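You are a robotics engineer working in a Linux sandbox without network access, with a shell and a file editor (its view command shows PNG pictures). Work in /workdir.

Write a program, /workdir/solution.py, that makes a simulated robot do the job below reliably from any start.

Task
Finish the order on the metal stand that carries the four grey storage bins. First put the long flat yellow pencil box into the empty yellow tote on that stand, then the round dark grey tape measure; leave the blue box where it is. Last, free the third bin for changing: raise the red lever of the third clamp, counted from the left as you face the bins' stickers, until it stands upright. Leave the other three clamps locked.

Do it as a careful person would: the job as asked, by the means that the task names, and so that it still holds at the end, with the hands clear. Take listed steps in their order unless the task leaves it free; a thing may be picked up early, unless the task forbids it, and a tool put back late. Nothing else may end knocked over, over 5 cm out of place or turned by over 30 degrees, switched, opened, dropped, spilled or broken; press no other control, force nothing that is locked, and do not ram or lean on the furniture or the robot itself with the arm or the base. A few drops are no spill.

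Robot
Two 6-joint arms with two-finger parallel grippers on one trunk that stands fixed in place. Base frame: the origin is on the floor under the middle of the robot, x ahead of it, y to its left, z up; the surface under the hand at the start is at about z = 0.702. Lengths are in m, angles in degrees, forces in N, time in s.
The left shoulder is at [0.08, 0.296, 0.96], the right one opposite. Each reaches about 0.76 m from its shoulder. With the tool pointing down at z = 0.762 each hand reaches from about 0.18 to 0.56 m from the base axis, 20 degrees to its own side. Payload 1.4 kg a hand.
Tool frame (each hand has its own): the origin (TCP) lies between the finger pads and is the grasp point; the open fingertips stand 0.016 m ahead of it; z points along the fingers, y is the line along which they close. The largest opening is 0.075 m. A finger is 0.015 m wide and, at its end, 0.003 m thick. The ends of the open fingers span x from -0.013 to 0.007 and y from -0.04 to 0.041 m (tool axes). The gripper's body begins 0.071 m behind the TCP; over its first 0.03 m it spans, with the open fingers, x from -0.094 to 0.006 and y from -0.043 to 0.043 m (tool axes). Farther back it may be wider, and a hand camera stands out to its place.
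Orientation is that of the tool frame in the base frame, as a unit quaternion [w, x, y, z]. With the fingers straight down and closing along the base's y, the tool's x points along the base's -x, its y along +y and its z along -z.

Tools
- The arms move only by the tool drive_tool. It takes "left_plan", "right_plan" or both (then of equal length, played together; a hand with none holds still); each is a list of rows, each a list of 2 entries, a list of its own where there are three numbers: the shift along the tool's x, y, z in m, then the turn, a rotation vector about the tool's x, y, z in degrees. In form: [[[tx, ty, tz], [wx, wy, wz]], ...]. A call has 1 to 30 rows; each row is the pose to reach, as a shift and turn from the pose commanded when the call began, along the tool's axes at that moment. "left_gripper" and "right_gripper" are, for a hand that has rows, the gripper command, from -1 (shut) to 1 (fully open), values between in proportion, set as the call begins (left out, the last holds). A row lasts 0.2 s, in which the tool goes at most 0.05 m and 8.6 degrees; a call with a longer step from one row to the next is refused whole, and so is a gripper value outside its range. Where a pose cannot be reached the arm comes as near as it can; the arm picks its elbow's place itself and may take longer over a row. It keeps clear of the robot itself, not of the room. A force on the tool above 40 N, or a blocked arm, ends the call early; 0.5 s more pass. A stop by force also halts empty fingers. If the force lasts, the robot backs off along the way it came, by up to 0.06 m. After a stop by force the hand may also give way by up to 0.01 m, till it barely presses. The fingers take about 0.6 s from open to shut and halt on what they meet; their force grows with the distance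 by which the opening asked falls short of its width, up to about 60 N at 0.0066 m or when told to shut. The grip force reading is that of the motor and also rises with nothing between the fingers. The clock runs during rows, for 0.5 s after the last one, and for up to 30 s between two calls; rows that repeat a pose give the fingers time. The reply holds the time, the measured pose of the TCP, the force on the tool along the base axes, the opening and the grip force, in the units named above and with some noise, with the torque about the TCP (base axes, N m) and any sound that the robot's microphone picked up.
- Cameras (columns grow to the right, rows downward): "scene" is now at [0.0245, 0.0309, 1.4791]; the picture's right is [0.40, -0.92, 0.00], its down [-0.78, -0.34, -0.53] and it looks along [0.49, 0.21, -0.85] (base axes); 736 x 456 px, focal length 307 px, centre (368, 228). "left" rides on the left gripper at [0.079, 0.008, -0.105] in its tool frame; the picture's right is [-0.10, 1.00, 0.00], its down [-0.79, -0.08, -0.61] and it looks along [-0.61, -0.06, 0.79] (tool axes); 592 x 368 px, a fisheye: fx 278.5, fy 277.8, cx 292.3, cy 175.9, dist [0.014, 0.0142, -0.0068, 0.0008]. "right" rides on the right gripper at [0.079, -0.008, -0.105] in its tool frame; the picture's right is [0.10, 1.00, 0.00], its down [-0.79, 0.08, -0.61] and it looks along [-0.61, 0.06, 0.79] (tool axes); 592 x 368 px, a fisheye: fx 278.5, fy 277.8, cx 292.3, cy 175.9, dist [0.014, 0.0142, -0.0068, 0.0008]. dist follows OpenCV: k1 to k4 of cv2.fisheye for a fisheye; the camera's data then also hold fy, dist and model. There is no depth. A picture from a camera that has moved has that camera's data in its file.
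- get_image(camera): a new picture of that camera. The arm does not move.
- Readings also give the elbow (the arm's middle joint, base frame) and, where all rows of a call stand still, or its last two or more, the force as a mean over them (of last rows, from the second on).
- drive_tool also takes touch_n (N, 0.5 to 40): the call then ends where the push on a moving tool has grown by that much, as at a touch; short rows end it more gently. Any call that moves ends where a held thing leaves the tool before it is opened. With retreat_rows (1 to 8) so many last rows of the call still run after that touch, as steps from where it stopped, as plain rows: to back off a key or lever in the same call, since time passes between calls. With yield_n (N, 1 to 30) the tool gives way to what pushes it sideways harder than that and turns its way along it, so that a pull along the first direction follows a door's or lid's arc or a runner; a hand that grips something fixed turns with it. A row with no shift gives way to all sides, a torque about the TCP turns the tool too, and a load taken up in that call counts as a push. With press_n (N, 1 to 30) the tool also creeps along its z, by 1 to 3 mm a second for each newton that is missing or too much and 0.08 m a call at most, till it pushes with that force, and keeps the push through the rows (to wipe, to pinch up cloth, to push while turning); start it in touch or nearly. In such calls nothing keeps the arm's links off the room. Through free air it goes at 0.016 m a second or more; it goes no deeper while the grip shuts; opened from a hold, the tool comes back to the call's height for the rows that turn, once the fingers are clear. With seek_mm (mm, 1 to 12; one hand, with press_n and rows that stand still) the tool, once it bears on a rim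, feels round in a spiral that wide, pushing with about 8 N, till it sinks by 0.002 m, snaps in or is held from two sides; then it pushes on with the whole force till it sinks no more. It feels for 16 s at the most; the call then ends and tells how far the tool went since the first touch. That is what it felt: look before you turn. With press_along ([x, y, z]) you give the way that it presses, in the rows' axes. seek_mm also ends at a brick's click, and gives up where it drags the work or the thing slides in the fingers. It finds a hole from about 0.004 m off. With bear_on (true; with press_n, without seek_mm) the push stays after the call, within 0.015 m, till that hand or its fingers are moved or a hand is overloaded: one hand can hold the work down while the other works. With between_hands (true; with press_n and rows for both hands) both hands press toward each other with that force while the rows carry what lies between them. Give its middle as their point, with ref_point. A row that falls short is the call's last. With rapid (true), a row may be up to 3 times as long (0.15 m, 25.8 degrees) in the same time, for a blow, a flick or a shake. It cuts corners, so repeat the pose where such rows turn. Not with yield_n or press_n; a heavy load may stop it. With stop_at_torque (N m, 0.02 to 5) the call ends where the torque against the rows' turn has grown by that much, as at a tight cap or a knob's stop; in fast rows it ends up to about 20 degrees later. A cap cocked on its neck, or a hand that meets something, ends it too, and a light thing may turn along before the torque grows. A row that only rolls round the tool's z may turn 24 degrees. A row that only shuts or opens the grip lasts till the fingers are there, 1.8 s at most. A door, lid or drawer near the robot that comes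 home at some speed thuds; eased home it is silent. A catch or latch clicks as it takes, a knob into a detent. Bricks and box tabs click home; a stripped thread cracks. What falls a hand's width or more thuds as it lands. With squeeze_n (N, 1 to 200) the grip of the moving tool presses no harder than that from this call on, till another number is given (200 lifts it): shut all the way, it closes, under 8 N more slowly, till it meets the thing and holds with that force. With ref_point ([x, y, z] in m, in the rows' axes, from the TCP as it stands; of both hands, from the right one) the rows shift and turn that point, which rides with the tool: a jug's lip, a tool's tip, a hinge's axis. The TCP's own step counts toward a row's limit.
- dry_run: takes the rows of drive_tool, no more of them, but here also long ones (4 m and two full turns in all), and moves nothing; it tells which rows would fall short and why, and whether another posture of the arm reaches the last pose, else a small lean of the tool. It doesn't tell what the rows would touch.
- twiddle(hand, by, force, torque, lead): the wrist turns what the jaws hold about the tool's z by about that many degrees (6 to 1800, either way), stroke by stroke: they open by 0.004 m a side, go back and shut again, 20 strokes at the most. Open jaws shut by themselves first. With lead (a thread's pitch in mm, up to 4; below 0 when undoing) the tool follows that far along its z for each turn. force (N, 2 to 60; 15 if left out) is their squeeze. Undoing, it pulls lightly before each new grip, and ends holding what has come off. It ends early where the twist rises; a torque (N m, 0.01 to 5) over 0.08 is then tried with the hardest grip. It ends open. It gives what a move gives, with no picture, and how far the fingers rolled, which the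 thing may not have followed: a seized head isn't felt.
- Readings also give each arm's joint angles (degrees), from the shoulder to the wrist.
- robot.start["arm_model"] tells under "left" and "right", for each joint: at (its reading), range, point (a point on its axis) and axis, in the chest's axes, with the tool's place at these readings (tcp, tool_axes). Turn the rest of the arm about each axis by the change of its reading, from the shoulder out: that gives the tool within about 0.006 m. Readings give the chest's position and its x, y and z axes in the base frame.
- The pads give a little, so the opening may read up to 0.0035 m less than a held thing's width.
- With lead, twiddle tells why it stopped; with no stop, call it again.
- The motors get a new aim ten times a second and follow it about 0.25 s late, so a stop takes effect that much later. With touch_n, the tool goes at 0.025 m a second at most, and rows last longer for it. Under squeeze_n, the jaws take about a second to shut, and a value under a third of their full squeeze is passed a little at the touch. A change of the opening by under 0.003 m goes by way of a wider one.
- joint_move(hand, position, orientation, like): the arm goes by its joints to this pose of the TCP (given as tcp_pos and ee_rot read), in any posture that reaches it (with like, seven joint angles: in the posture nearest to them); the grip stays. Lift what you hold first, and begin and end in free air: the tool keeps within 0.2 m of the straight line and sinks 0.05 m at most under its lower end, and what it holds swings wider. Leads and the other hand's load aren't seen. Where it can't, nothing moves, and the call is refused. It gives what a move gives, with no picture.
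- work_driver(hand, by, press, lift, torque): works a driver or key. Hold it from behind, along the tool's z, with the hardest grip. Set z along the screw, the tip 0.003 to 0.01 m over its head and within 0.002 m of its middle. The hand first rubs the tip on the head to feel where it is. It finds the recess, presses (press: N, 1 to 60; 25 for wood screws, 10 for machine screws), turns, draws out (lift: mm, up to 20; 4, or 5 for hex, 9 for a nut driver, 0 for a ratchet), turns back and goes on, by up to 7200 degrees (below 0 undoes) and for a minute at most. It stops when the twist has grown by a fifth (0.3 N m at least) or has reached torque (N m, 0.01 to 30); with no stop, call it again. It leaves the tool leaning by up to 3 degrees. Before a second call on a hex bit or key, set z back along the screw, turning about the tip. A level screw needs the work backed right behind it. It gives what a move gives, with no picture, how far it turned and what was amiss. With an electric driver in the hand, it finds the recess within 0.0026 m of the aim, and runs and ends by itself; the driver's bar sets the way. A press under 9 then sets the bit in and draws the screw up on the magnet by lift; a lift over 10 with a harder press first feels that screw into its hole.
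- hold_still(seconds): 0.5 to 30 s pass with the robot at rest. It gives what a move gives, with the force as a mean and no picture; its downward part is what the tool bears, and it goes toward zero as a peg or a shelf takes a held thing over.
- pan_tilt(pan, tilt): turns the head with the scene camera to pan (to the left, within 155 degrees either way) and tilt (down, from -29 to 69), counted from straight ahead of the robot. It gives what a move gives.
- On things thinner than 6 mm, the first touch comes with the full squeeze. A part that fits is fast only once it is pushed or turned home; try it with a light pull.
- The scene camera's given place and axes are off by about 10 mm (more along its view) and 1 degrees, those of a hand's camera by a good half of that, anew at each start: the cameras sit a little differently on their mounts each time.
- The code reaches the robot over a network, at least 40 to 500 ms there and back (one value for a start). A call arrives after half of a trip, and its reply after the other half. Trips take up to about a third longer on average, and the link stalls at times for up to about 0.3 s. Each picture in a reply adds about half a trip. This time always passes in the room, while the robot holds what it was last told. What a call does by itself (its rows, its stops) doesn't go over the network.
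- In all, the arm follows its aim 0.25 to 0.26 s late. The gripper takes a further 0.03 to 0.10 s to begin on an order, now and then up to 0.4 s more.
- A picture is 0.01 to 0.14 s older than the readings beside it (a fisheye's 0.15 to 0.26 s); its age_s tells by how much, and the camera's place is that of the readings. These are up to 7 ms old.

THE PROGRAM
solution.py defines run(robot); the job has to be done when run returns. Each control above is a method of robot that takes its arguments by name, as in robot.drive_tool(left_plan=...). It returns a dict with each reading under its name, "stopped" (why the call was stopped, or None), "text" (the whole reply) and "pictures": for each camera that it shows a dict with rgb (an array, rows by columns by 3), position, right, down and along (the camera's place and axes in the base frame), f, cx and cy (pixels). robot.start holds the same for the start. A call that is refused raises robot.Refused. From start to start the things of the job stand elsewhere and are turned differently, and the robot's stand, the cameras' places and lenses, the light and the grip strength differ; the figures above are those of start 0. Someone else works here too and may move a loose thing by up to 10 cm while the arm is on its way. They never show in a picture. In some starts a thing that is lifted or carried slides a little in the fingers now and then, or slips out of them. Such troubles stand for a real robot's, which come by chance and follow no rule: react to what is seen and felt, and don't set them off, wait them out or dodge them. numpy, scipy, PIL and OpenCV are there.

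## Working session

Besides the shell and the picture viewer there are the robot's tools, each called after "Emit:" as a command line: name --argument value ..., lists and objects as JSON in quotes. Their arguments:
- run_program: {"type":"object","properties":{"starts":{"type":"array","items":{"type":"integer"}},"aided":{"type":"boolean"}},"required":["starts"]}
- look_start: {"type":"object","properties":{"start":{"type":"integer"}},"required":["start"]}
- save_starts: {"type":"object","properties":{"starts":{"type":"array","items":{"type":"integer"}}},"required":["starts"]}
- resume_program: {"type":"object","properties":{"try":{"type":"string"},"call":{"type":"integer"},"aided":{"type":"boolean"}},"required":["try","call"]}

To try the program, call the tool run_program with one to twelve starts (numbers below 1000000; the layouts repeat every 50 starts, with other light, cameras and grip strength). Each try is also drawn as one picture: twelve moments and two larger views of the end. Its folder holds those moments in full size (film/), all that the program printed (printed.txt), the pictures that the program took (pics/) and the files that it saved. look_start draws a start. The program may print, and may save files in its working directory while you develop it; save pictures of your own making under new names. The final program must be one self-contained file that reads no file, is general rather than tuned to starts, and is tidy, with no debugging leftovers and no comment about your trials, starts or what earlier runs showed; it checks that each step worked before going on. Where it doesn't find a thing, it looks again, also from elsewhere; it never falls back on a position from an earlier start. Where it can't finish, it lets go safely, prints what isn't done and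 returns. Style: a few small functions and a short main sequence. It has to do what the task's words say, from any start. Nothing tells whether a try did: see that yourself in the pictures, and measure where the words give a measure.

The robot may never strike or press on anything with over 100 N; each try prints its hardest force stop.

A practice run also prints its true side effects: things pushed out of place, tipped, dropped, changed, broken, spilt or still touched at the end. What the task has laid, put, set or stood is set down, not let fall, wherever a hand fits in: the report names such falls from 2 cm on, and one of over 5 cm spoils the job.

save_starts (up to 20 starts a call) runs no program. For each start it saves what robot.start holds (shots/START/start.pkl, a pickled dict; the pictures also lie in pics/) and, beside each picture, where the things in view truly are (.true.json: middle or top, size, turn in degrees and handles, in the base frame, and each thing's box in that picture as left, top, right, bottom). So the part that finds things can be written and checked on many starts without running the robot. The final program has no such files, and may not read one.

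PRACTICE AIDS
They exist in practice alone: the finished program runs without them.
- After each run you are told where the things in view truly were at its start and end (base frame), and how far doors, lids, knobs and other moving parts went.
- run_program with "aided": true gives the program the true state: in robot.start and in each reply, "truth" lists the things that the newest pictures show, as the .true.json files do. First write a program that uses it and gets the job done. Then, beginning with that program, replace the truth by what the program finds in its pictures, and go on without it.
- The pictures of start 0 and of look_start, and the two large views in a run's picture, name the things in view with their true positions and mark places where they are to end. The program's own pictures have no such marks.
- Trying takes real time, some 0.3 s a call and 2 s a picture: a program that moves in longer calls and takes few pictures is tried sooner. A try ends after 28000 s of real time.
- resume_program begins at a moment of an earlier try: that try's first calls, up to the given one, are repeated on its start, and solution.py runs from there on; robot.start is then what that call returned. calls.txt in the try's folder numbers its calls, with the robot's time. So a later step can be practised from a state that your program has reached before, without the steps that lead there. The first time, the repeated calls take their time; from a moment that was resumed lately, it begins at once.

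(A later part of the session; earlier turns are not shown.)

```bash
cd /workdir && sed -n 520,960p solution.py
```

```text
    """One carry: the hand, its grip, and the spots where it picks the thing up and sets it down."""
    thing: Thing
    hand: str
    grip_p: np.ndarray
    grip_R: np.ndarray
    origin: np.ndarray
    goal: np.ndarray
    cost: float

    def pose(self, spot):
        p, R = holding_poses(self.thing, spot[None], self.grip_p, self.grip_R)
        return p[0, 0], R[0, 0]


def easiest_carry(hand, thing, goals, scene):
    grip_p, grip_R, grip_cost = grips_for(thing)
    origins = pick_spots(thing)
    pick = spot_costs(hand, thing, origins, grip_p, grip_R, OPEN, scene)
    place = spot_costs(hand, thing, goals, grip_p, grip_R, release_gap(thing), scene)
    total = grip_cost + pick.min(1) + place.min(1, initial=np.inf)
    g = total.argmin()
    goal = goals[place[g].argmin()] if len(goals) else None
    return Move(thing, hand, grip_p[[g]], grip_R[[g]], origins[pick[g].argmin()], goal, total[g])


def resting_spot(move, scene):
    """A spot on the stand at which to give up a carry."""
    spots = varied(move.thing, stand_spots(move.thing, [move.hand], scene))
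    spots = np.vstack([np.r_[move.origin[:5], 10], spots])
    return spots[spot_costs(move.hand, move.thing, spots, move.grip_p, move.grip_R, OPEN, scene).argmin()]


def toward_tote(name, scene, later):
    """The easiest carry of a thing into the tote, or else to within the other hand's reach."""
    thing, rest = scene.items[name], scene.without(name)
    goals = tote_spots(thing, rest)
    if later:
        goals = leave_room(thing, goals, resting(later, 0, 0, 0), rest)
    goals = varied(thing, goals)
    moves = [easiest_carry(hand, thing, goals, rest) for hand in SIDE]
    if all(move.cost > EXTRA_CARRY for move in moves):
        moves += [easiest_carry(giver, thing, relay_spots(thing, taker, goals, rest), rest)
                  for giver, taker in permutations(SIDE)]
    return min(moves, key=lambda move: move.cost)


def plan_move(name, scene, later):
    """The next carry for the named thing; where the later one is in its way, that goes aside."""
    move = toward_tote(name, scene, later)
    if later in scene.items and move.cost > 3 * EXTRA_CARRY:
        freed = toward_tote(name, scene.without(later), later)
        if freed.cost + 1.5 * EXTRA_CARRY < move.cost:
            thing, rest = scene.items[later], scene.without(later)
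            spots = stand_spots(thing, ["right"], rest)
            for busy in (freed.origin, freed.goal):
                spots = spots[norm(spots[:, :2] - busy[:2]) > 0.17]
            spots[:, 5] += sum(norm(spots[:, :2] - other.p[:2]) < 0.12 for other in rest.items.values())
            aside = easiest_carry("right", thing, varied(thing, spots), rest)
            if aside.cost + freed.cost + EXTRA_CARRY < move.cost:
                return aside
    return move


def ways_out(thing, scene):
    """The level directions in which a thing has room to slide, each with its cost."""
    for angle in np.radians(range(0, 360, 30)):
        way = turn("Z", thing.yaw + angle) @ X
        spots = np.array([np.r_[thing.p[:2] + d * way[:2], TOP, thing.yaw] for d in np.linspace(0, PUSH, 5)])
        points, radii = footprints(thing, spots)
        to_edge = scene.stand.from_edge(points) - radii
        room = np.minimum(clearance(points, radii, scene), to_edge).min(-1)
        if room.min() >= min(room[0] - 0.015, 0.01) and to_edge[-1].min() >= 0.01:
            too_far = min(norm(spots[-1, :2] - arm_base(hand)[:2]) for hand in SIDE) - EASY_REACH
            yield way, np.sin(2 * angle) ** 2 - 50 * min(room[-1], 0.1) + 80 * max(too_far, 0)


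def plan_push(thing, scene):
    """How shut fingertips slide a thing into the open: the hand, two postures, and whether by its top."""
    rest, foot, options = scene.without(thing.name), np.r_[thing.p[:2], TOP + 0.008], []
    R = turn("ZYZ", *np.radians(grid(range(0, 360, 30), range(115, 176, 15), range(0, 360, 30))).T)
    for (way, way_cost), hand, by_top in product(ways_out(thing, rest), SIDE, (False, True)):
        behind = 0.025 + 1 / np.abs(way @ thing.R / thing.half).max()
        first = foot + 2 * thing.half[2] * Z if by_top else foot - behind * way
        tips = np.array([first, first + (PUSH if by_top else PUSH + 0.02) * way])
        q = inverse(hand, tips[:, None] - FINGERTIP * R[..., 2], R)
        cost = np.where(reachable(q, 0.07).all(0), way_cost + 3 * by_top + 2 * R[:, 2, 2], np.inf)
        for postures, obstacles in zip(q, (rest if by_top else scene, rest)):
            cost += 0.3 * crowding(working_room(hand, postures, 0, obstacles)) + strain(postures)
        options.append((cost.min(), hand, q[:, cost.argmin()], by_top))
    cost, *plan = min(options, key=lambda option: option[0], default=[np.inf])
    if not np.isfinite(cost):
        raise Setback(f"neither hand gets at the {thing.name}")
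    return plan


def plan_stroke(hand, scene, deeper):
    """Joint path that takes the shut fingertips under the third lever and up, and its cost."""
    angle, radius, under, across = np.transpose(LEVER_LIFT + LEVER_SWEEP)
    stand, side = scene.stand, scene.stand.side_of(hand)
    tips = lever_point(stand, np.radians(angle), radius, under) - np.outer(across + deeper, side * stand.R @ Y)
    heading, slope, roll = np.radians(grid(range(-5, 86, 5), range(10, 46, 5), range(-135, 136, 15))).T
    R = turn("ZYZ", stand.yaw - side * heading, np.pi / 2 + slope, roll)
    entry = tips[0] - 0.05 * turn("Z", stand.yaw - side * heading) @ X
    awkward = (slope / 0.5) ** 2 + 0.7 * np.cos(heading) ** 2
    total, paths = np.zeros(1), None
    for tip in np.broadcast_arrays(entry, *tips):
        q = inverse(hand, tip - FINGERTIP * R[..., 2], R)
        able = reachable(q, 0.07)
        q = q[able]
        points, radii = body(hand, q, hand_balls(0))
        far = norm(points - tip[able, None]) > 0.06
        room = np.minimum(clearance(points, radii, scene), 2 * (points[..., 2] - radii - TOP))
        cost = crowding(np.where(far, room, 1).min(-1)) + strain(q) + awkward[able]
        q, cost = q[np.isfinite(cost)], cost[np.isfinite(cost)]
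        if not len(q):
            return None, np.inf
        if paths is None:
            total, paths = cost, q[:, None]
            continue
        ways = total + 30 * norm(q[:, None] - paths[:, -1]) ** 2
        total = ways.min(1) + cost
        paths = np.concatenate([paths[ways.argmin(1)], q[:, None]], 1)
    return paths[total.argmin()], total.min()


# ---------------------------------------------------------------- vision

class Camera:
    """A picture's camera; mount is the shift and turn by which it sits off its given place."""

    def __init__(self, picture, mount):
        axes = np.stack([picture["right"], picture["down"], picture["along"]], 1)
        self.place = picture["position"] + axes @ mount[:3]
        self.axes = axes @ cv2.Rodrigues(mount[3:])[0]
        self.focal = np.array([picture["f"], picture.get("fy", picture["f"])])
        self.centre = np.array([picture["cx"], picture["cy"]]) - 0.5
        self.bend = np.r_[picture["dist"][::-1], 1] if picture.get("model") == "fisheye" else None

    def pixels(self, points):
        local = (points - self.place) @ self.axes
        if self.bend is None:
            scale = 1 / np.maximum(local[..., 2], 0.01)
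        else:
            off = norm(local[..., :2]) + 1e-9
            angle = np.arctan2(off, local[..., 2])
            scale = angle * np.polyval(self.bend, angle ** 2) / off
        return self.centre + self.focal * local[..., :2] * scale[..., None]

    def scale(self, points):
        """Pixels to the metre at these points."""
        return self.focal[0] / norm(points - self.place)

    def at_height(self, pixels, z):
        flat = (pixels - self.centre) / self.focal
        off = angle = norm(flat)[..., None] + 1e-9
        for _ in range(4):
            angle = np.arctan(off) if self.bend is None else off / np.polyval(self.bend, angle ** 2)
        rays = np.concatenate([flat / off * np.sin(angle), np.cos(angle)], -1) @ self.axes.T
        return self.place + rays * (z - self.place[2]) / np.minimum(rays[..., 2:], -1e-3)


class View(Camera):
    """A camera with its picture, the colour cast taken out, and a mask of what is hidden in it."""

    def __init__(self, picture, mount=np.zeros(6)):
        super().__init__(picture, mount)
        self.picture = picture
        rgb = cv2.GaussianBlur(picture["rgb"].astype(np.float32), (0, 0), 0.7) + 1
        grey = rgb[(rgb.min(-1) > 0.75 * rgb.max(-1)) & (rgb.max(-1) < 245)
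                   & (rgb[..., 1] > np.percentile(rgb[..., 1], 75))]
        self.rgb = rgb / (np.median(grey / grey.mean(-1, keepdims=True), 0) if len(grey) > 10000 else 1)
        self.hidden = np.ones(rgb.shape[:2], np.uint8)
        self.hidden[3:-3, 3:-3] = 0

    def cue(self, name):
        """An image in which the named thing is brighter than its surroundings, by about one."""
        r, g, b = np.moveaxis(self.rgb, -1, 0)
        if name == TAPE:
            light = self.rgb.max(-1) + np.maximum(r - b, 0)
            return -np.log(np.minimum(light, np.percentile(light, 78)) + 5)
        if name == BOX:
            return 5 * np.maximum(np.minimum(r - b, 1.5 * (g - b)), -5) / np.percentile(g, 85)
        colours = {TOTE: np.minimum(r, g) - b, BLUE: 2.5 * (b - r), HANDLE: r - g - 2 * np.maximum(g - b, 0)}
        return np.clip(2.2 * colours[name] / (self.rgb.mean(-1) + 15), 0, 1)

    def cover(self, points, margin=1):
        """A mask of the convex shape that these points span."""
        chords = np.linspace(points[:, None], points, 5).reshape(-1, 3)
        hull = cv2.convexHull(np.clip(self.pixels(chords), -2000, 2000).round().astype(np.int32))
        mask = cv2.fillConvexPoly(np.zeros_like(self.hidden), hull, 1)
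        return cv2.polylines(mask, [hull], True, 1, 2 * margin - 1)


def sample(image, pixels):
    return map_coordinates(image, [pixels[..., 1], pixels[..., 0]], order=1, mode="nearest")


def contrast(cue, pixels, outward, span=1.5):
    return sample(cue, pixels - span * outward) - sample(cue, pixels + span * outward)


def corners(thing):
    """Points that span a thing's shape."""
    local = grid((-1, 1), (-1, 1), (-1, 1)) * thing.half
    if thing.name == TAPE:
        arc = np.linspace(0, np.pi, 11)
        arch = np.vstack([np.c_[np.cos(arc), np.sin(arc)], grid((-1, 1), [-0.7]), grid((-0.8, 0.8), [-1])])
        local = np.array([(x, side, z) for x, z in arch for side in (-1, 1)])
        local = local[:, [0, 1, 2] if thing.half[2] > thing.half[1] else [0, 2, 1]] * thing.half
    if thing.name == TOTE:
        local[:, :2] -= np.sign(local[:, :2]) * (TOTE_CORNER + TOTE_TAPER * (local[:, 2:] < 0))
        local = (local[:, None] + TOTE_CORNER * turn("Z", np.arange(16) * np.pi / 8) @ X).reshape(-1, 3)
    return thing.p + local @ thing.R.T


def trace(camera, line, count):
    """Points spread along a line as the camera sees it, and the way across it in the picture."""
    along = np.r_[0, np.cumsum(norm(np.diff(camera.pixels(line), axis=0)))]
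    at = (np.arange(count) + 0.5) / count * along[-1]
    points = resample(line, along, at)
    way = camera.pixels(resample(line, along, at + 0.05)) - camera.pixels(points)
    return points, way[:, ::-1] * (1, -1) / (norm(way)[:, None] + 1e-9)


def outline(camera, thing, count=90):
    """Points along a thing's outline, and the way outward in the picture."""
    points = corners(thing)
    sight = points - camera.place
    axis = (sight / norm(sight)[:, None]).mean(0)
    across = np.cross(axis, camera.axes[:, 0])
    flat = sight @ np.c_[np.cross(across, axis), across] / np.maximum(sight @ axis, 0.01)[:, None]
    ring = cv2.convexHull(flat.astype(np.float32), returnPoints=False).ravel()
    return trace(camera, points[np.r_[ring, ring[0]]], count)


def tape_likeness(view, cue, tape):
    """What speaks for a tape measure within this outline (a light hub) less what does not (yellow)."""
    long, wide, high = tape.R.T
    face, up = (high, wide) if tape.tipped else (wide, high)
    angles = np.arange(12)[:, None] * np.pi / 6
    facing = face @ (view.place - tape.p) / norm(view.place - tape.p)
    ring = tape.p + tape.half.min() * face * np.sign(facing)
    ring = ring + 0.022 * (np.cos(angles) * long + np.sin(angles) * up)
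    case = sample(cue, view.pixels(tape.p + 0.7 * (corners(tape) - tape.p)))
    hub = np.percentile(case, 70) - np.percentile(sample(cue, view.pixels(ring)), 70)
    inside = view.cover(tape.p + 0.8 * (corners(tape) - tape.p))
    yellow = inside & (view.hidden == 0) & (view.cue(TOTE) > 0.4)
    return min(0.5 * hub, 0.1 + 0.4 * abs(facing)) - 2 * yellow.sum() / (inside.sum() + 1)


def fit(view, cue, guess, doubt, reaches):
    """Draws a thing's outline onto the edges in the picture.

    doubt is how far the guess may be off (shift in m, then turn in rad) and reaches how many
    pixels to search in each round.
    """
    change, thing = np.zeros(6), guess

    def moved(change):
        shift, spin = (change * doubt).reshape(2, 3)
        return replace(guess, p=guess.p + shift, R=cv2.Rodrigues(spin)[0] @ guess.R)

    def misses(change):
        trial = moved(change)
        return dot(view.pixels(trial.p + local @ trial.R.T) - edges, outward)

    for reach in reaches:
        points, outward = outline(view, thing)
        pixels, local = view.pixels(points), (points - thing.p) @ thing.R
        offsets = np.linspace(-reach, reach, 41)
        probes = pixels[:, None] + offsets[:, None] * outward[:, None]
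        steps = contrast(cue, probes, outward[:, None]) * (sample(view.hidden, probes) == 0)
        edges = pixels + offsets[(steps * (1 - 0.5 * (offsets / reach) ** 2)).argmax(1), None] * outward
        weight = np.clip((steps.max(1) - 0.08) / 0.25, 0, 1) * (sample(view.hidden, pixels) == 0)
        for _ in range(3):
            miss = misses(change)
            slope = np.stack([misses(change + step) - miss for step in 1e-3 * np.eye(6)]) / 1e-3
            pull = slope * weight / (1 + (3 * miss / reach) ** 2) / (2 + reach / 2) ** 2
            change = change - np.linalg.solve(pull @ slope.T + np.eye(6), pull @ miss + change)
        thing = moved(change)
    points, outward = outline(view, thing)
    pixels = view.pixels(points)
    steps = contrast(cue, pixels, outward, max(0.0025 * view.scale(thing.p), 1.5))
    found = np.where(sample(view.hidden, pixels), 0.3, np.tanh(steps / 0.5))
    return replace(thing, share=found.mean() + (tape_likeness(view, cue, thing) if thing.name == TAPE else 0))


def locate(view, guesses, spread, doubt, cue=None):
    """The thing that shows best within spread metres of any of these guesses, or None."""
    if not guesses:
        return None
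    cue = view.cue(guesses[0].name) if cue is None else cue
    shifts = grid(*[np.linspace(-spread, spread, 25)] * 2, (-0.012, 0, 0.012) if doubt is BY_HAND else [0])
    blur = max(spread / 15 * view.scale(guesses[0].p), 0.8)
    slopes = np.array(np.gradient(cv2.GaussianBlur(cue, (0, 0), blur))[::-1])
    slopes *= (view.hidden == 0) / np.sqrt((slopes ** 2).sum(0) + (0.1 / blur) ** 2)
    ranked = [(0, guesses[0])]
    for guess in guesses:
        points, outward = outline(view, guess, 60)
        pixels = view.pixels(points + shifts[:, None])
        rise = sample(slopes[0], pixels) @ outward[:, 0] + sample(slopes[1], pixels) @ outward[:, 1]
        ranked.append((rise.min(), replace(guess, p=guess.p + shifts[rise.argmin()])))
    ranked.sort(key=lambda entry: entry[0])
    fits = [fit(view, cue, guess, doubt, np.geomspace(5 * blur, 2, 5)) for tipped in (False, True)
            for guess in [guess for _, guess in ranked if guess.tipped == tipped][:4]]
    thing = max(fits, key=lambda thing: thing.share - 0.1 * thing.tipped)
    return thing if thing.share > (0.33 if thing.name == TOTE else 0.42) else None


def blobs(view, mask, height, least_area):
    """Where the patches of a mask lie, taken to be at that height; the largest first."""
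    _, _, stats, centres = cv2.connectedComponentsWithStats(mask.astype(np.uint8))
    places = view.at_height(centres[1:], height)
    areas = stats[1:, cv2.CC_STAT_AREA] * ((places - view.place) @ view.axes[:, 2] / view.focal[0]) ** 2
    return [places[i] for i in np.argsort(-areas) if areas[i] > least_area]


def red_handles(views):
    """The red handles that show whole in these views, each as picture, pixel and rough place."""
    for view in views:
        for place in blobs(view, view.cue(HANDLE) > 0.9, TOP + PIVOT_HEIGHT + OUTER_HANDLES[0, 2], 6e-4):
            rim = view.pixels(place + BALL * (0.04, 0.04, 0))
            if norm(place[:2]) < 1.7 and not sample(view.hidden, rim).any():
                yield view.picture, view.pixels(place), place


def stand_between(first, last):
    """The x, y and yaw of a stand whose outer handles lie at these places."""
    yaw = np.arctan2(last[0] - first[0], first[1] - last[1])
    return np.r_[((first + last) / 2 - turn("Z", yaw) @ OUTER_HANDLES.mean(0))[:2], yaw]


def calibrate_head(views):
    """The head camera's mount and the stand, or no stand if an outer handle shows too seldom."""
    seen, span = list(red_handles(views)), norm(OUTER_HANDLES[0] - OUTER_HANDLES[1])
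    guesses = [stand_between(first, last) for (_, _, first), (_, _, last) in product(seen, seen)
               if abs(norm(first - last) - span) < 0.12 and np.cross(last, first)[2] > 0]
    rough = np.median(guesses or [np.zeros(3)], 0)
    marks = [[(picture, pixel, handle) for picture, pixel, place in seen
              if norm(Stand(*rough).at(handle) - place) < 0.13] for handle in OUTER_HANDLES]
    if not guesses or min(map(len, marks)) < 3:
        return np.zeros(6), None

    def misses(x):
        off = [Camera(picture, x[:6]).pixels(Stand(*x[6:]).at(handle)) - pixel
               for picture, pixel, handle in marks[0] + marks[1]]
        return np.r_[np.ravel(off), 0.2 * x[:6] / (0.01, 0.01, 0.02, 0.02, 0.02, 0.02)]

    best = least_squares(misses, np.r_[np.zeros(6), rough], loss="soft_l1", f_scale=0.4, x_scale=0.01).x
    return best[:6], Stand(*best[6:])


def finger_lines(p, R, gap):
    return [p + ((FINGER + gap / 2 * Y) * (1, side, 1))[::side] @ R.T for side in (-1, 1)]


MOUNT_SHIFTS = grid(*[np.arange(-0.0168, 0.017, 0.0012)] * 3)


def finger_match(picture, p, R):
    """How well the open fingers show where they should, for each shift of the hand camera."""
    view, score = View(picture), 0
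    for line in finger_lines(p, R, OPEN):
        points, outward = trace(view, line, 30)
        pixels = view.pixels(points - (MOUNT_SHIFTS @ view.axes.T)[:, None])
        score += np.tanh(contrast(view.cue(TAPE), pixels, outward) / 0.5).sum(1)
    return score


def rough_places(view, name, region):
    """Where patches with the named thing's colour lie in this region, if seen steeply enough."""
    cue, half = view.cue(name), HALF_SIZE[name]
    size = int(view.focal[0] * 0.02 / (view.place[2] - TOP)) | 1
    if name in (BOX, TAPE):
        cue = cv2.morphologyEx(cue, cv2.MORPH_TOPHAT, np.ones((5 * size, 5 * size)))
    cue = cue * (region & (view.hidden == 0))
    if name == TAPE:
        cue = cv2.blur(cue, (2 * size + 1, 2 * size + 1))  # face on, only a thin ring of it is dark
    mask = (cue > (0.3 if name in (BOX, TAPE) else 0.5)).astype(np.uint8)
    mask = cv2.morphologyEx(mask, cv2.MORPH_CLOSE, np.ones((size, size)))
    places = blobs(view, mask, TOP + half[2], 0.5 * half[0] * half[1])
    return [place for place in places if norm(place - view.place) < 1.7 * (view.place[2] - TOP)]


def ways_to_lie(name, places, yaw=0.0):
    """Guesses at these places: upright or tipped on its side, and turned any way from this yaw."""
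    long, wide, high = HALF_SIZE[name]
    ways = [((long, wide, high), twist) for twist in range(-90, 90, 9)]
    if name in (BOX, TAPE):
        ways += [((long, high, wide), twist * (2 if name == TAPE else 1)) for twist in range(-90, 90, 9)]
    return [Thing(name, np.r_[place[:2], TOP + half[2]], turn("Z", yaw + np.radians(twist)), np.array(half))
            for place, (half, twist) in product(places, ways)]


def find_things(view, stand, names):
    """Those of the named things that show on the stand's top."""
    top = view.cover(stand.at(grid((0.01 - PIVOT_TO_EDGE, 0), (-0.65, 0.8), (-PIVOT_HEIGHT, 0.02))))
    clamp = grid((-0.045, 0.1), (-0.022, 0.022), (-PIVOT_HEIGHT, 0.02))
    clamps = np.max([view.cover(stand.at(clamp + number * CLAMP_PITCH * Y)) for number in range(-1, 3)], 0)
    region, things = top & (1 - clamps), {}
    for name in names:
        places = rough_places(view, name, region)[:1 if name == TOTE else 3]
        thing = locate(view, ways_to_lie(name, places), 0.6 * max(HALF_SIZE[name]) + 0.01, ON_STAND)
        if not thing or name == TAPE and sample(clamps, view.pixels(thing.p[None])).any():
            continue
        things[name] = thing
        region &= 1 - view.cover(corners(thing), 2)
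        if name == TOTE:
            view.hidden |= view.cover(corners(thing), 3)
    return things


def find_in_tote(view, scene, names):
    """Those of the named things that a view from above shows on the tote's floor."""
    places = scene.tote.p + grid((-0.035, 0.035), (-0.08, 0, 0.08), [0]) @ scene.tote.R.T
    cues = {BOX: 1.5 * np.log(view.rgb[..., 0] + 5), TAPE: view.cue(TAPE)}
    things = [locate(view, ways_to_lie(name, places), 0.05, BY_HAND, cues[name]) for name in names]
    return {thing.name: thing for thing in things if thing and scene.in_tote(thing.p)}


# ---------------------------------------------------------------- motion

class Arm:
    """One arm: its readings, the posture last commanded (aim), and its moves."""

    def __init__(self, robot, hand):
        self.robot, self.hand = robot, hand
        self.load = None  # the held thing, in the tool frame
        self.note(robot.start)
        self.aim = self.q
        self.mount_score = finger_match(robot.start["pictures"][hand], self.p, self.R)

    def note(self, reply):
        self.p = np.array(reply[f"{self.hand}_tcp_pos"])
        self.R = Rotation.from_quat(np.roll(reply[f"{self.hand}_ee_rot"], -1)).as_matrix()
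        self.q = inverse(self.hand, self.p, self.R)
        self.elbow = np.array(reply[f"{self.hand}_elbow"])
        self.gap = reply[f"{self.hand}_finger_gap"]

    def call(self, control, **arguments):
        try:
```

```bash
cd /workdir && sed -n 960,1360p solution.py
```

```text
        try:
            reply = control(**arguments)
        except self.robot.Refused as refusal:
            raise Setback(refusal) from None
        self.note(reply)
        return reply

    def play(self, postures, **options):
        """Plays one row for each posture; a stop, or the loss of the load, is a setback."""
        (p0, R0, _), (p, R, _) = forward(self.hand, self.aim), forward(self.hand, postures)
        rows = np.stack([(p - p0) @ R0, Rotation.from_matrix(R0.T @ R).as_rotvec(degrees=True)], 1)
        reply = self.call(self.robot.drive_tool, **{f"{self.hand}_plan": rows.tolist()}, **options)
        cut_short = reply["stopped"] or "out of reach" in reply["text"]
        self.aim = self.q if cut_short else postures[-1]
        if self.load and (self.gap < self.load.half.min() or "left the tool" in reply["text"]):
            name, self.load = self.load.name, None
            raise Setback(f"the {name} slipped out of the fingers")
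        if cut_short:
            raise Setback(reply["stopped"] or f"the {self.hand} arm fell short")

    def drive(self, path, pace=0.035):
        """Follows a joint path with a soft start and end, at up to pace metres a row."""
        path = densify(np.vstack([self.aim, path]))
        p, R, _ = forward(self.hand, path)
        swept = Rotation.from_matrix(np.swapaxes(R[:-1], 1, 2) @ R[1:]).magnitude()
        along = np.r_[0, np.cumsum(np.maximum(norm(np.diff(p, axis=0)) / pace, swept / 0.13) + 1e-6)]
        count = int(along[-1]) + 3 if along[-1] > 1 else 1
        speed = np.minimum(np.minimum(np.arange(count) + 1, np.arange(count, 0, -1)), 3)
        stops = resample(path, along, np.cumsum(speed) / speed.sum() * along[-1])
        for part in np.array_split(stops, (count + 29) // 30):
            self.play(part)

    def parts(self):
        """The balls of the hand, and of any load both as it was gripped and slid down."""
        load = self.load
        loads = [load, replace(load, p=load.p - SLIDE * load.R[:, 2])] if load else []
        return [hand_balls(self.gap), *map(thing_balls, loads)]

    def travel(self, goal, scene):
        self.drive(route(self.hand, self.aim, goal, self.parts(), scene, bool(self.load)))

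    def settle(self, goal, within=0.0015):
        """Moves to the goal and makes up for the lag of the soft joints; gives what is left of it."""
        target = forward(self.hand, goal)[0]
        for _ in range(4):
            if norm(self.p - target) < within and np.abs(goal - self.q)[4:].max() < 0.02:
                break
            self.drive(limited(goal + np.clip(self.aim - self.q, -0.03, 0.03)), 0.015)
        return self.p - target

    def shift(self, by):
        self.drive(shifted(self.hand, self.aim, np.linspace(0.25, 1, 4)[:, None] * by), 0.015)

    def rise(self, by):
        self.drive(climb(self.hand, self.aim, self.p[2] + by), 0.02)

    def jaws(self, gap, squeeze=40):
        self.play(self.aim[None], squeeze_n=squeeze, **{f"{self.hand}_gripper": min(2 * gap / OPEN - 1, 1)})

    def lag(self):
        """How far the tool stands above its aim."""
        return self.p[2] - forward(self.hand, self.aim)[0][2]

    def touch_down(self):
        """Goes down in small steps until something bears the hand or its load."""
        free = self.lag()
        for _ in range(10):
            self.shift(-0.007 * Z)
            if self.lag() - free > 0.01:
                return
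        raise Setback(f"the {self.hand} hand meets nothing below it")

    def lay_down(self):
        """Sets the load down, lets go and lifts clear."""
        self.touch_down()
        self.shift(0.005 * Z)
        gap, self.load = release_gap(self.load), None
        self.jaws(gap)
        self.rise(0.07)

    def park(self, scene):
        aside = np.degrees(scene.stand.yaw) * SIDE[self.hand]
        rest = waiting_posture(self.hand, scene.stand) if self.load else resting_posture(self.hand, aside)
        if np.abs(self.aim - rest).max() > 0.1:
            self.travel(rest, scene)
            self.anchor()

    def anchor(self):
        """Commands the aim outright, since rows only count from a pose that a stop leaves unknown."""
        p, R, _ = forward(self.hand, self.aim)
        orientation = np.roll(Rotation.from_matrix(R).as_quat(), 1).tolist()
        self.call(self.robot.joint_move, hand=self.hand, position=p.tolist(), orientation=orientation)

    def hide(self, view):
        """Masks the arm and its load in a view of the head's camera."""
        upper = np.linspace(arm_base(self.hand), self.elbow, 7)
        lower = body(self.hand, self.q, np.vstack(self.parts()))
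        for centre, radius in [*zip(*lower), *product(upper, [0.05])]:
            view.hidden |= view.cover(centre + (radius + 0.012) * BALL)

    def view(self):
        """A picture of the hand's camera, the gripper masked; open fingers show how the camera sits."""
        picture = self.robot.get_image(camera=self.hand)["pictures"][self.hand]
        if self.gap > OPEN - 0.002:
            self.mount_score += finger_match(picture, self.p, self.R)
        view = View(picture, np.r_[MOUNT_SHIFTS[self.mount_score.argmax()], 0, 0, 0])
        palm = self.p + grid((-0.09, 0.007), (-0.062, 0.062), (-0.09, -0.06)) @ self.R.T
        for part in (palm, *finger_lines(self.p, self.R, self.gap)):
            view.hidden |= view.cover(part, 4)
        return view

    def look_at(self, place, scene):
        self.travel(lookout(self.hand, np.r_[place[:2], TOP]), scene)
        view = self.view()
        self.park(scene)
        return view


# ---------------------------------------------------------------- the job

class Job:
    """The robot, its arms, and what has been seen so far."""

    def __init__(self, robot):
        self.robot = robot
        self.arms = {hand: Arm(robot, hand) for hand in ("right", "left")}
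        self.scene = Scene()
        self.head_mount = np.zeros(6)
        self.misses = 0  # picks in a row that failed
        self.close_ups = {}  # things that a hand camera saw lying otherwise than the head did

    def head_view(self, pan, tilt):
        """A picture of the head's camera, the robot itself masked."""
        self.robot.pan_tilt(pan=float(pan), tilt=tilt)
        view = View(self.robot.get_image(camera="scene")["pictures"]["scene"], self.head_mount)
        view.hidden |= view.cover(PLATE + PLATE_HALF * grid((-1, 1), (-1, 1), (-1, 1)), 3)
        for arm in self.arms.values():
            arm.hide(view)
        return view

    def stand_view(self, pan=5):
        return self.head_view(np.degrees(self.scene.stand.yaw) + pan, 52)


def attempt(step, *arguments, tries=3):
    """Repeats a step until it tells that it is done."""
    for _ in range(tries):
        try:
            if step(*arguments):
                return True
        except Setback as trouble:
            print(f"Setback: {trouble}")
    return False


def get_bearings(job):
    """Looks round for the row of clamps: with the arms swung aside, then if need be leaning ahead."""
    views, turns = [], ((100, 50), (55, 62), (10, 33), (5, 52), (-45, 62), (-95, 52))
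    for offset in (0, -22, 22):
        for arm in job.arms.values():
            arm.travel(LEANING if offset else resting_posture(arm.hand, 0), job.scene)
            arm.anchor()
        views += [job.head_view(pan + offset, tilt) for pan, tilt in turns]
        job.head_mount, job.scene.stand = calibrate_head(views)
        if job.scene.stand:
            return True
    raise Setback("the row of clamps is not in sight")


def park_arms(job):
    for arm in job.arms.values():
        arm.park(job.scene)
    return True


def sightings(job, names):
    """What ever more views show: the head's, then the hands' into the tote, past it and by the plate."""
    scene, stand = job.scene, job.scene.stand
    for pan in (5, -30):
        yield find_things(job.stand_view(pan), stand, names)
    if not scene.tote:
        raise Setback("the tote is not in sight")
    free = sorted((arm for arm in job.arms.values() if not arm.load),
                  key=lambda arm: norm(arm_base(arm.hand) - scene.tote.p))
    yield find_in_tote(free[0].look_at(scene.tote.p, scene), scene, {BOX, TAPE} & set(names))
    for arm in free:
        past_tote = scene.tote.p + stand.R @ (0.05, 0.2 * SIDE[arm.hand], 0)
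        by_plate = stand.at(stand.local(arm_base(arm.hand)) * Y - 0.5 * PIVOT_TO_EDGE * X)
        for place in (past_tote, by_plate):
            yield find_things(arm.look_at(place, scene), stand, names)


def tote_stays(job):
    """Whether the tote still stands where it was seen."""
    known = job.scene.tote
    tote = locate(job.stand_view(), ways_to_lie(TOTE, [known.p], known.yaw), 0.11, ON_STAND)
    return bool(tote) and norm(corners(tote) - corners(known)).max() < 0.025


def certainty(thing):
    """From 0 for a thing not seen to 1 for one that there is no mistaking."""
    return 0 if not thing else 1 if thing.name in (TOTE, BLUE) else min(thing.share / 0.6, 1)


def as_seen_close(thing, close_up):
    """The thing, but turned as a hand's camera has just seen it at the same place."""
    if not close_up or norm(close_up.p - thing.p) > 0.05:
        return thing
    return replace(close_up, p=np.r_[thing.p[:2], TOP + close_up.half[2]], R=turn("Z", close_up.yaw))


def survey(job):
    """Finds the tote and the loose things afresh.

    Packed things are looked for only if the tote has moved. The blue box, once seen, is not
    searched for: it counts as still there unless it shows elsewhere.
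    """
    park_arms(job)
    scene = job.scene
    found = {name: thing for name, thing in scene.items.items() if scene.in_tote(thing.p)}
    if found and not tote_stays(job):
        found = {}
    known = [*found, *(arm.load.name for arm in job.arms.values() if arm.load)]
    names = [name for name in (TOTE, BLUE, BOX, TAPE) if name not in known]
    blue = {name: thing for name, thing in scene.items.items() if name == BLUE}
    for things in sightings(job, names):
        found |= {name: max(found.get(name), thing, key=certainty) for name, thing in things.items()}
        scene.tote = found.get(TOTE, scene.tote)
        if all(certainty((blue | found).get(name)) == 1 for name in names):
            break
    scene.items = {name: as_seen_close(thing, job.close_ups.pop(name, None))
                   for name, thing in (blue | found).items() if name != TOTE}


def pick(job, arm, move):
    """Goes down over the thing, sighting it twice on the way, then grips and lifts it."""
    thing, (p, R) = move.thing, move.pose(move.origin)
    to_top = (thing.p[2] + thing.half[2] + tips_below(R, OPEN) - p[2]) * Z

    def posture(seen, lift):
        return reach(arm.hand, seen.p + seen.R @ thing.R.T @ (p - thing.p) + lift,
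                     turn("Z", seen.yaw - thing.yaw) @ R)

    arm.jaws(OPEN)
    arm.travel(posture(thing, to_top + 0.04 * Z), job.scene)
    seen = locate(arm.view(), ways_to_lie(thing.name, [thing.p], thing.yaw), 0.045, BY_HAND)
    if seen and (seen.tipped != thing.tipped or np.cos(seen.yaw - thing.yaw) < 0.95):
        job.close_ups[thing.name], seen = seen, None
    if seen:
        arm.settle(posture(seen, to_top + 0.014 * Z), 0.003)
        seen = locate(arm.view(), [seen], 0.015, BY_HAND)
    if not seen:
        raise Setback(f"the {thing.name} does not lie as it was seen")
    for above_top in (0.005, -0.003):
        arm.settle(posture(seen, to_top + above_top * Z))
    if arm.settle(posture(seen, 0), 0.004)[2] > 0.01:
        raise Setback(f"the fingers did not get round the {thing.name}")
    arm.jaws(0, SQUEEZE[thing.name])
    if abs(arm.gap - 2 * thing.half[1]) > 0.01:
        raise Setback(f"no good grip on the {thing.name}")
    del job.scene.items[thing.name]
    arm.load = replace(thing, p=-move.grip_p[0] @ move.grip_R[0], R=move.grip_R[0].T)
    arm.rise(0.06)


def set_down(job, arm, move, spot):
    """Takes the load to a spot, with an eye on the tote, lowers it until it bears and lets go."""
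    thing, (p, R) = move.thing, move.pose(spot)
    for height in [CRUISE, p[2] + 0.06][not job.scene.in_tote(spot):]:
        if not tote_stays(job):
            raise Setback("the tote is not where it was seen")
        arm.travel(reach(arm.hand, np.r_[p[:2], height], R), job.scene)
    if norm(arm.settle(reach(arm.hand, p + 0.025 * Z, R), 0.003)) > 0.022:
        raise Setback(f"something is in the way of the {thing.name}")
    arm.lay_down()
    laid = replace(thing, p=spot[:3] + thing.half[2] * Z, R=turn("Z", spot[3]))
    seen = locate(arm.view(), [laid], 0.04, BY_HAND)
    if not seen:
        raise Setback(f"the {thing.name} does not show where it was set down")
    job.scene.items[thing.name] = seen


def give_up(job, arm, move):
    """Ends a carry that went wrong: the hand lifts clear and puts any load back on the stand."""
    if not arm.load:
        arm.jaws(max(arm.gap, release_gap(move.thing)))
    arm.rise(CRUISE - arm.p[2] if job.scene.in_tote(arm.p) else 0.06)
    if arm.load:
        survey(job)
        set_down(job, arm, move, resting_spot(move, job.scene))
    return True


def let_go(arm):
    """The last resort: lowers any load on the spot until it bears."""
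    if arm.load:
        arm.shift((TOP + 0.06 - arm.p[2]) * Z)
        arm.lay_down()
    return True


def carry(job, move):
    """One pick and set-down; after a setback the hand ends empty."""
    arm = job.arms[move.hand]
    try:
        job.misses += 1
        pick(job, arm, move)
        job.misses = 0
        set_down(job, arm, move, move.goal)
    except Setback:
        job.scene.mishaps.append(inverse(arm.hand, *move.pose(move.goal if arm.load else move.origin)))
        if not attempt(give_up, job, arm, move):
            attempt(let_go, arm)
        raise


def push_free(job, thing):
    """Pushes or drags a thing that cannot be gripped where it lies into the open."""
    job.misses = 0
    hand, path, by_top = plan_push(thing, job.scene)
    arm = job.arms[hand]
    arm.jaws(0)
    arm.travel(climb(hand, path.mean(0), TOP + 0.13)[-1], job.scene)
    seen = locate(arm.view(), [thing], 0.03, BY_HAND)
    if seen:
        path = shifted(hand, path, (seen.p - thing.p) * (1, 1, 0))
    arm.drive(climb(hand, path[0], TOP + 0.11)[::-1], 0.015)
    if by_top:
        arm.touch_down()
        arm.shift(np.diff(forward(hand, path)[0], axis=0) - 0.012 * Z)
    elif arm.settle(path[0], 0.004)[2] < 0.015:
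        arm.drive(path, 0.008)
        arm.drive(path[0] + 0.75 * (path[1] - path[0]))
    arm.rise(0.08)


def pack(job, name, later=None):
    """Brings the named thing one carry nearer to the tote; true once it lies in there."""
    survey(job)
    if name not in job.scene.items:
        raise Setback(f"the {name} is nowhere to be seen")
    if job.scene.in_tote(job.scene.items[name].p):
        return True
    move = plan_move(name, job.scene, later)
    if np.isfinite(move.cost) and job.misses < 3:
        carry(job, move)
    else:
        push_free(job, move.thing)
    return False


def sight_handle(arm, stand):
    """How far aside of its place the hand's camera shows the third handle, and by what angle raised."""
    view = arm.view()
    guesses = [handle_at(stand, angle) for angle in np.radians(range(0, 101, 20))]
    handle = locate(view, guesses, 0.03, BY_HAND) or guesses[0]
    sight, expected = handle.p - view.place, guesses[0].p - view.place
    x, _, z = handle.R[:, 0] @ stand.R
    return sight * norm(expected) / norm(sight) - expected, np.arctan2(-z, x) - LEVER_REST


def raise_lever(job, deeper):
    """Lifts the third clamp's handle on the shut fingertips; true if it then stands upright."""
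    survey(job)
    stand = job.scene.stand
    strokes = {hand: plan_stroke(hand, job.scene, deeper) for hand in job.arms}
    arm = job.arms[min(strokes, key=lambda hand: strokes[hand][1])]
    path = strokes[arm.hand][0]
    if path is None:
        raise Setback("no hand gets at the third lever")
    arm.jaws(0)
    arm.travel(climb(arm.hand, path[0], TOP + 0.12)[-1], job.scene)
    aside, angle = sight_handle(arm, stand)
    if angle > UPRIGHT:
        return True
    if angle < 0.4:
        path = shifted(arm.hand, path, aside)
    arm.settle(path[0])
    for part in np.split(path[1:], [len(LEVER_LIFT)]):
        arm.drive(part, 0.01)
    arm.shift(-0.06 * arm.R[:, 2])
    return sight_handle(arm, stand)[1] > UPRIGHT


def run(robot):
    job = Job(robot)
    steps = [("find the stand's clamps", lambda: attempt(get_bearings, job)),
             (f"put the {BOX} into the tote", lambda: attempt(pack, job, BOX, TAPE, tries=20)),
             (f"put the {TAPE} into the tote", lambda: attempt(pack, job, TAPE, tries=20)),
             ("raise the third clamp's lever",
              lambda: any(attempt(raise_lever, job, deeper, tries=2) for deeper in (0, 0.01, -0.008)))]
    while steps and steps[0][1]():
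        del steps[0]
    if job.scene.tote:
        attempt(park_arms, job)
    print("Not done: " + "; ".join(what for what, _ in steps) if steps else "The job is done.")
```

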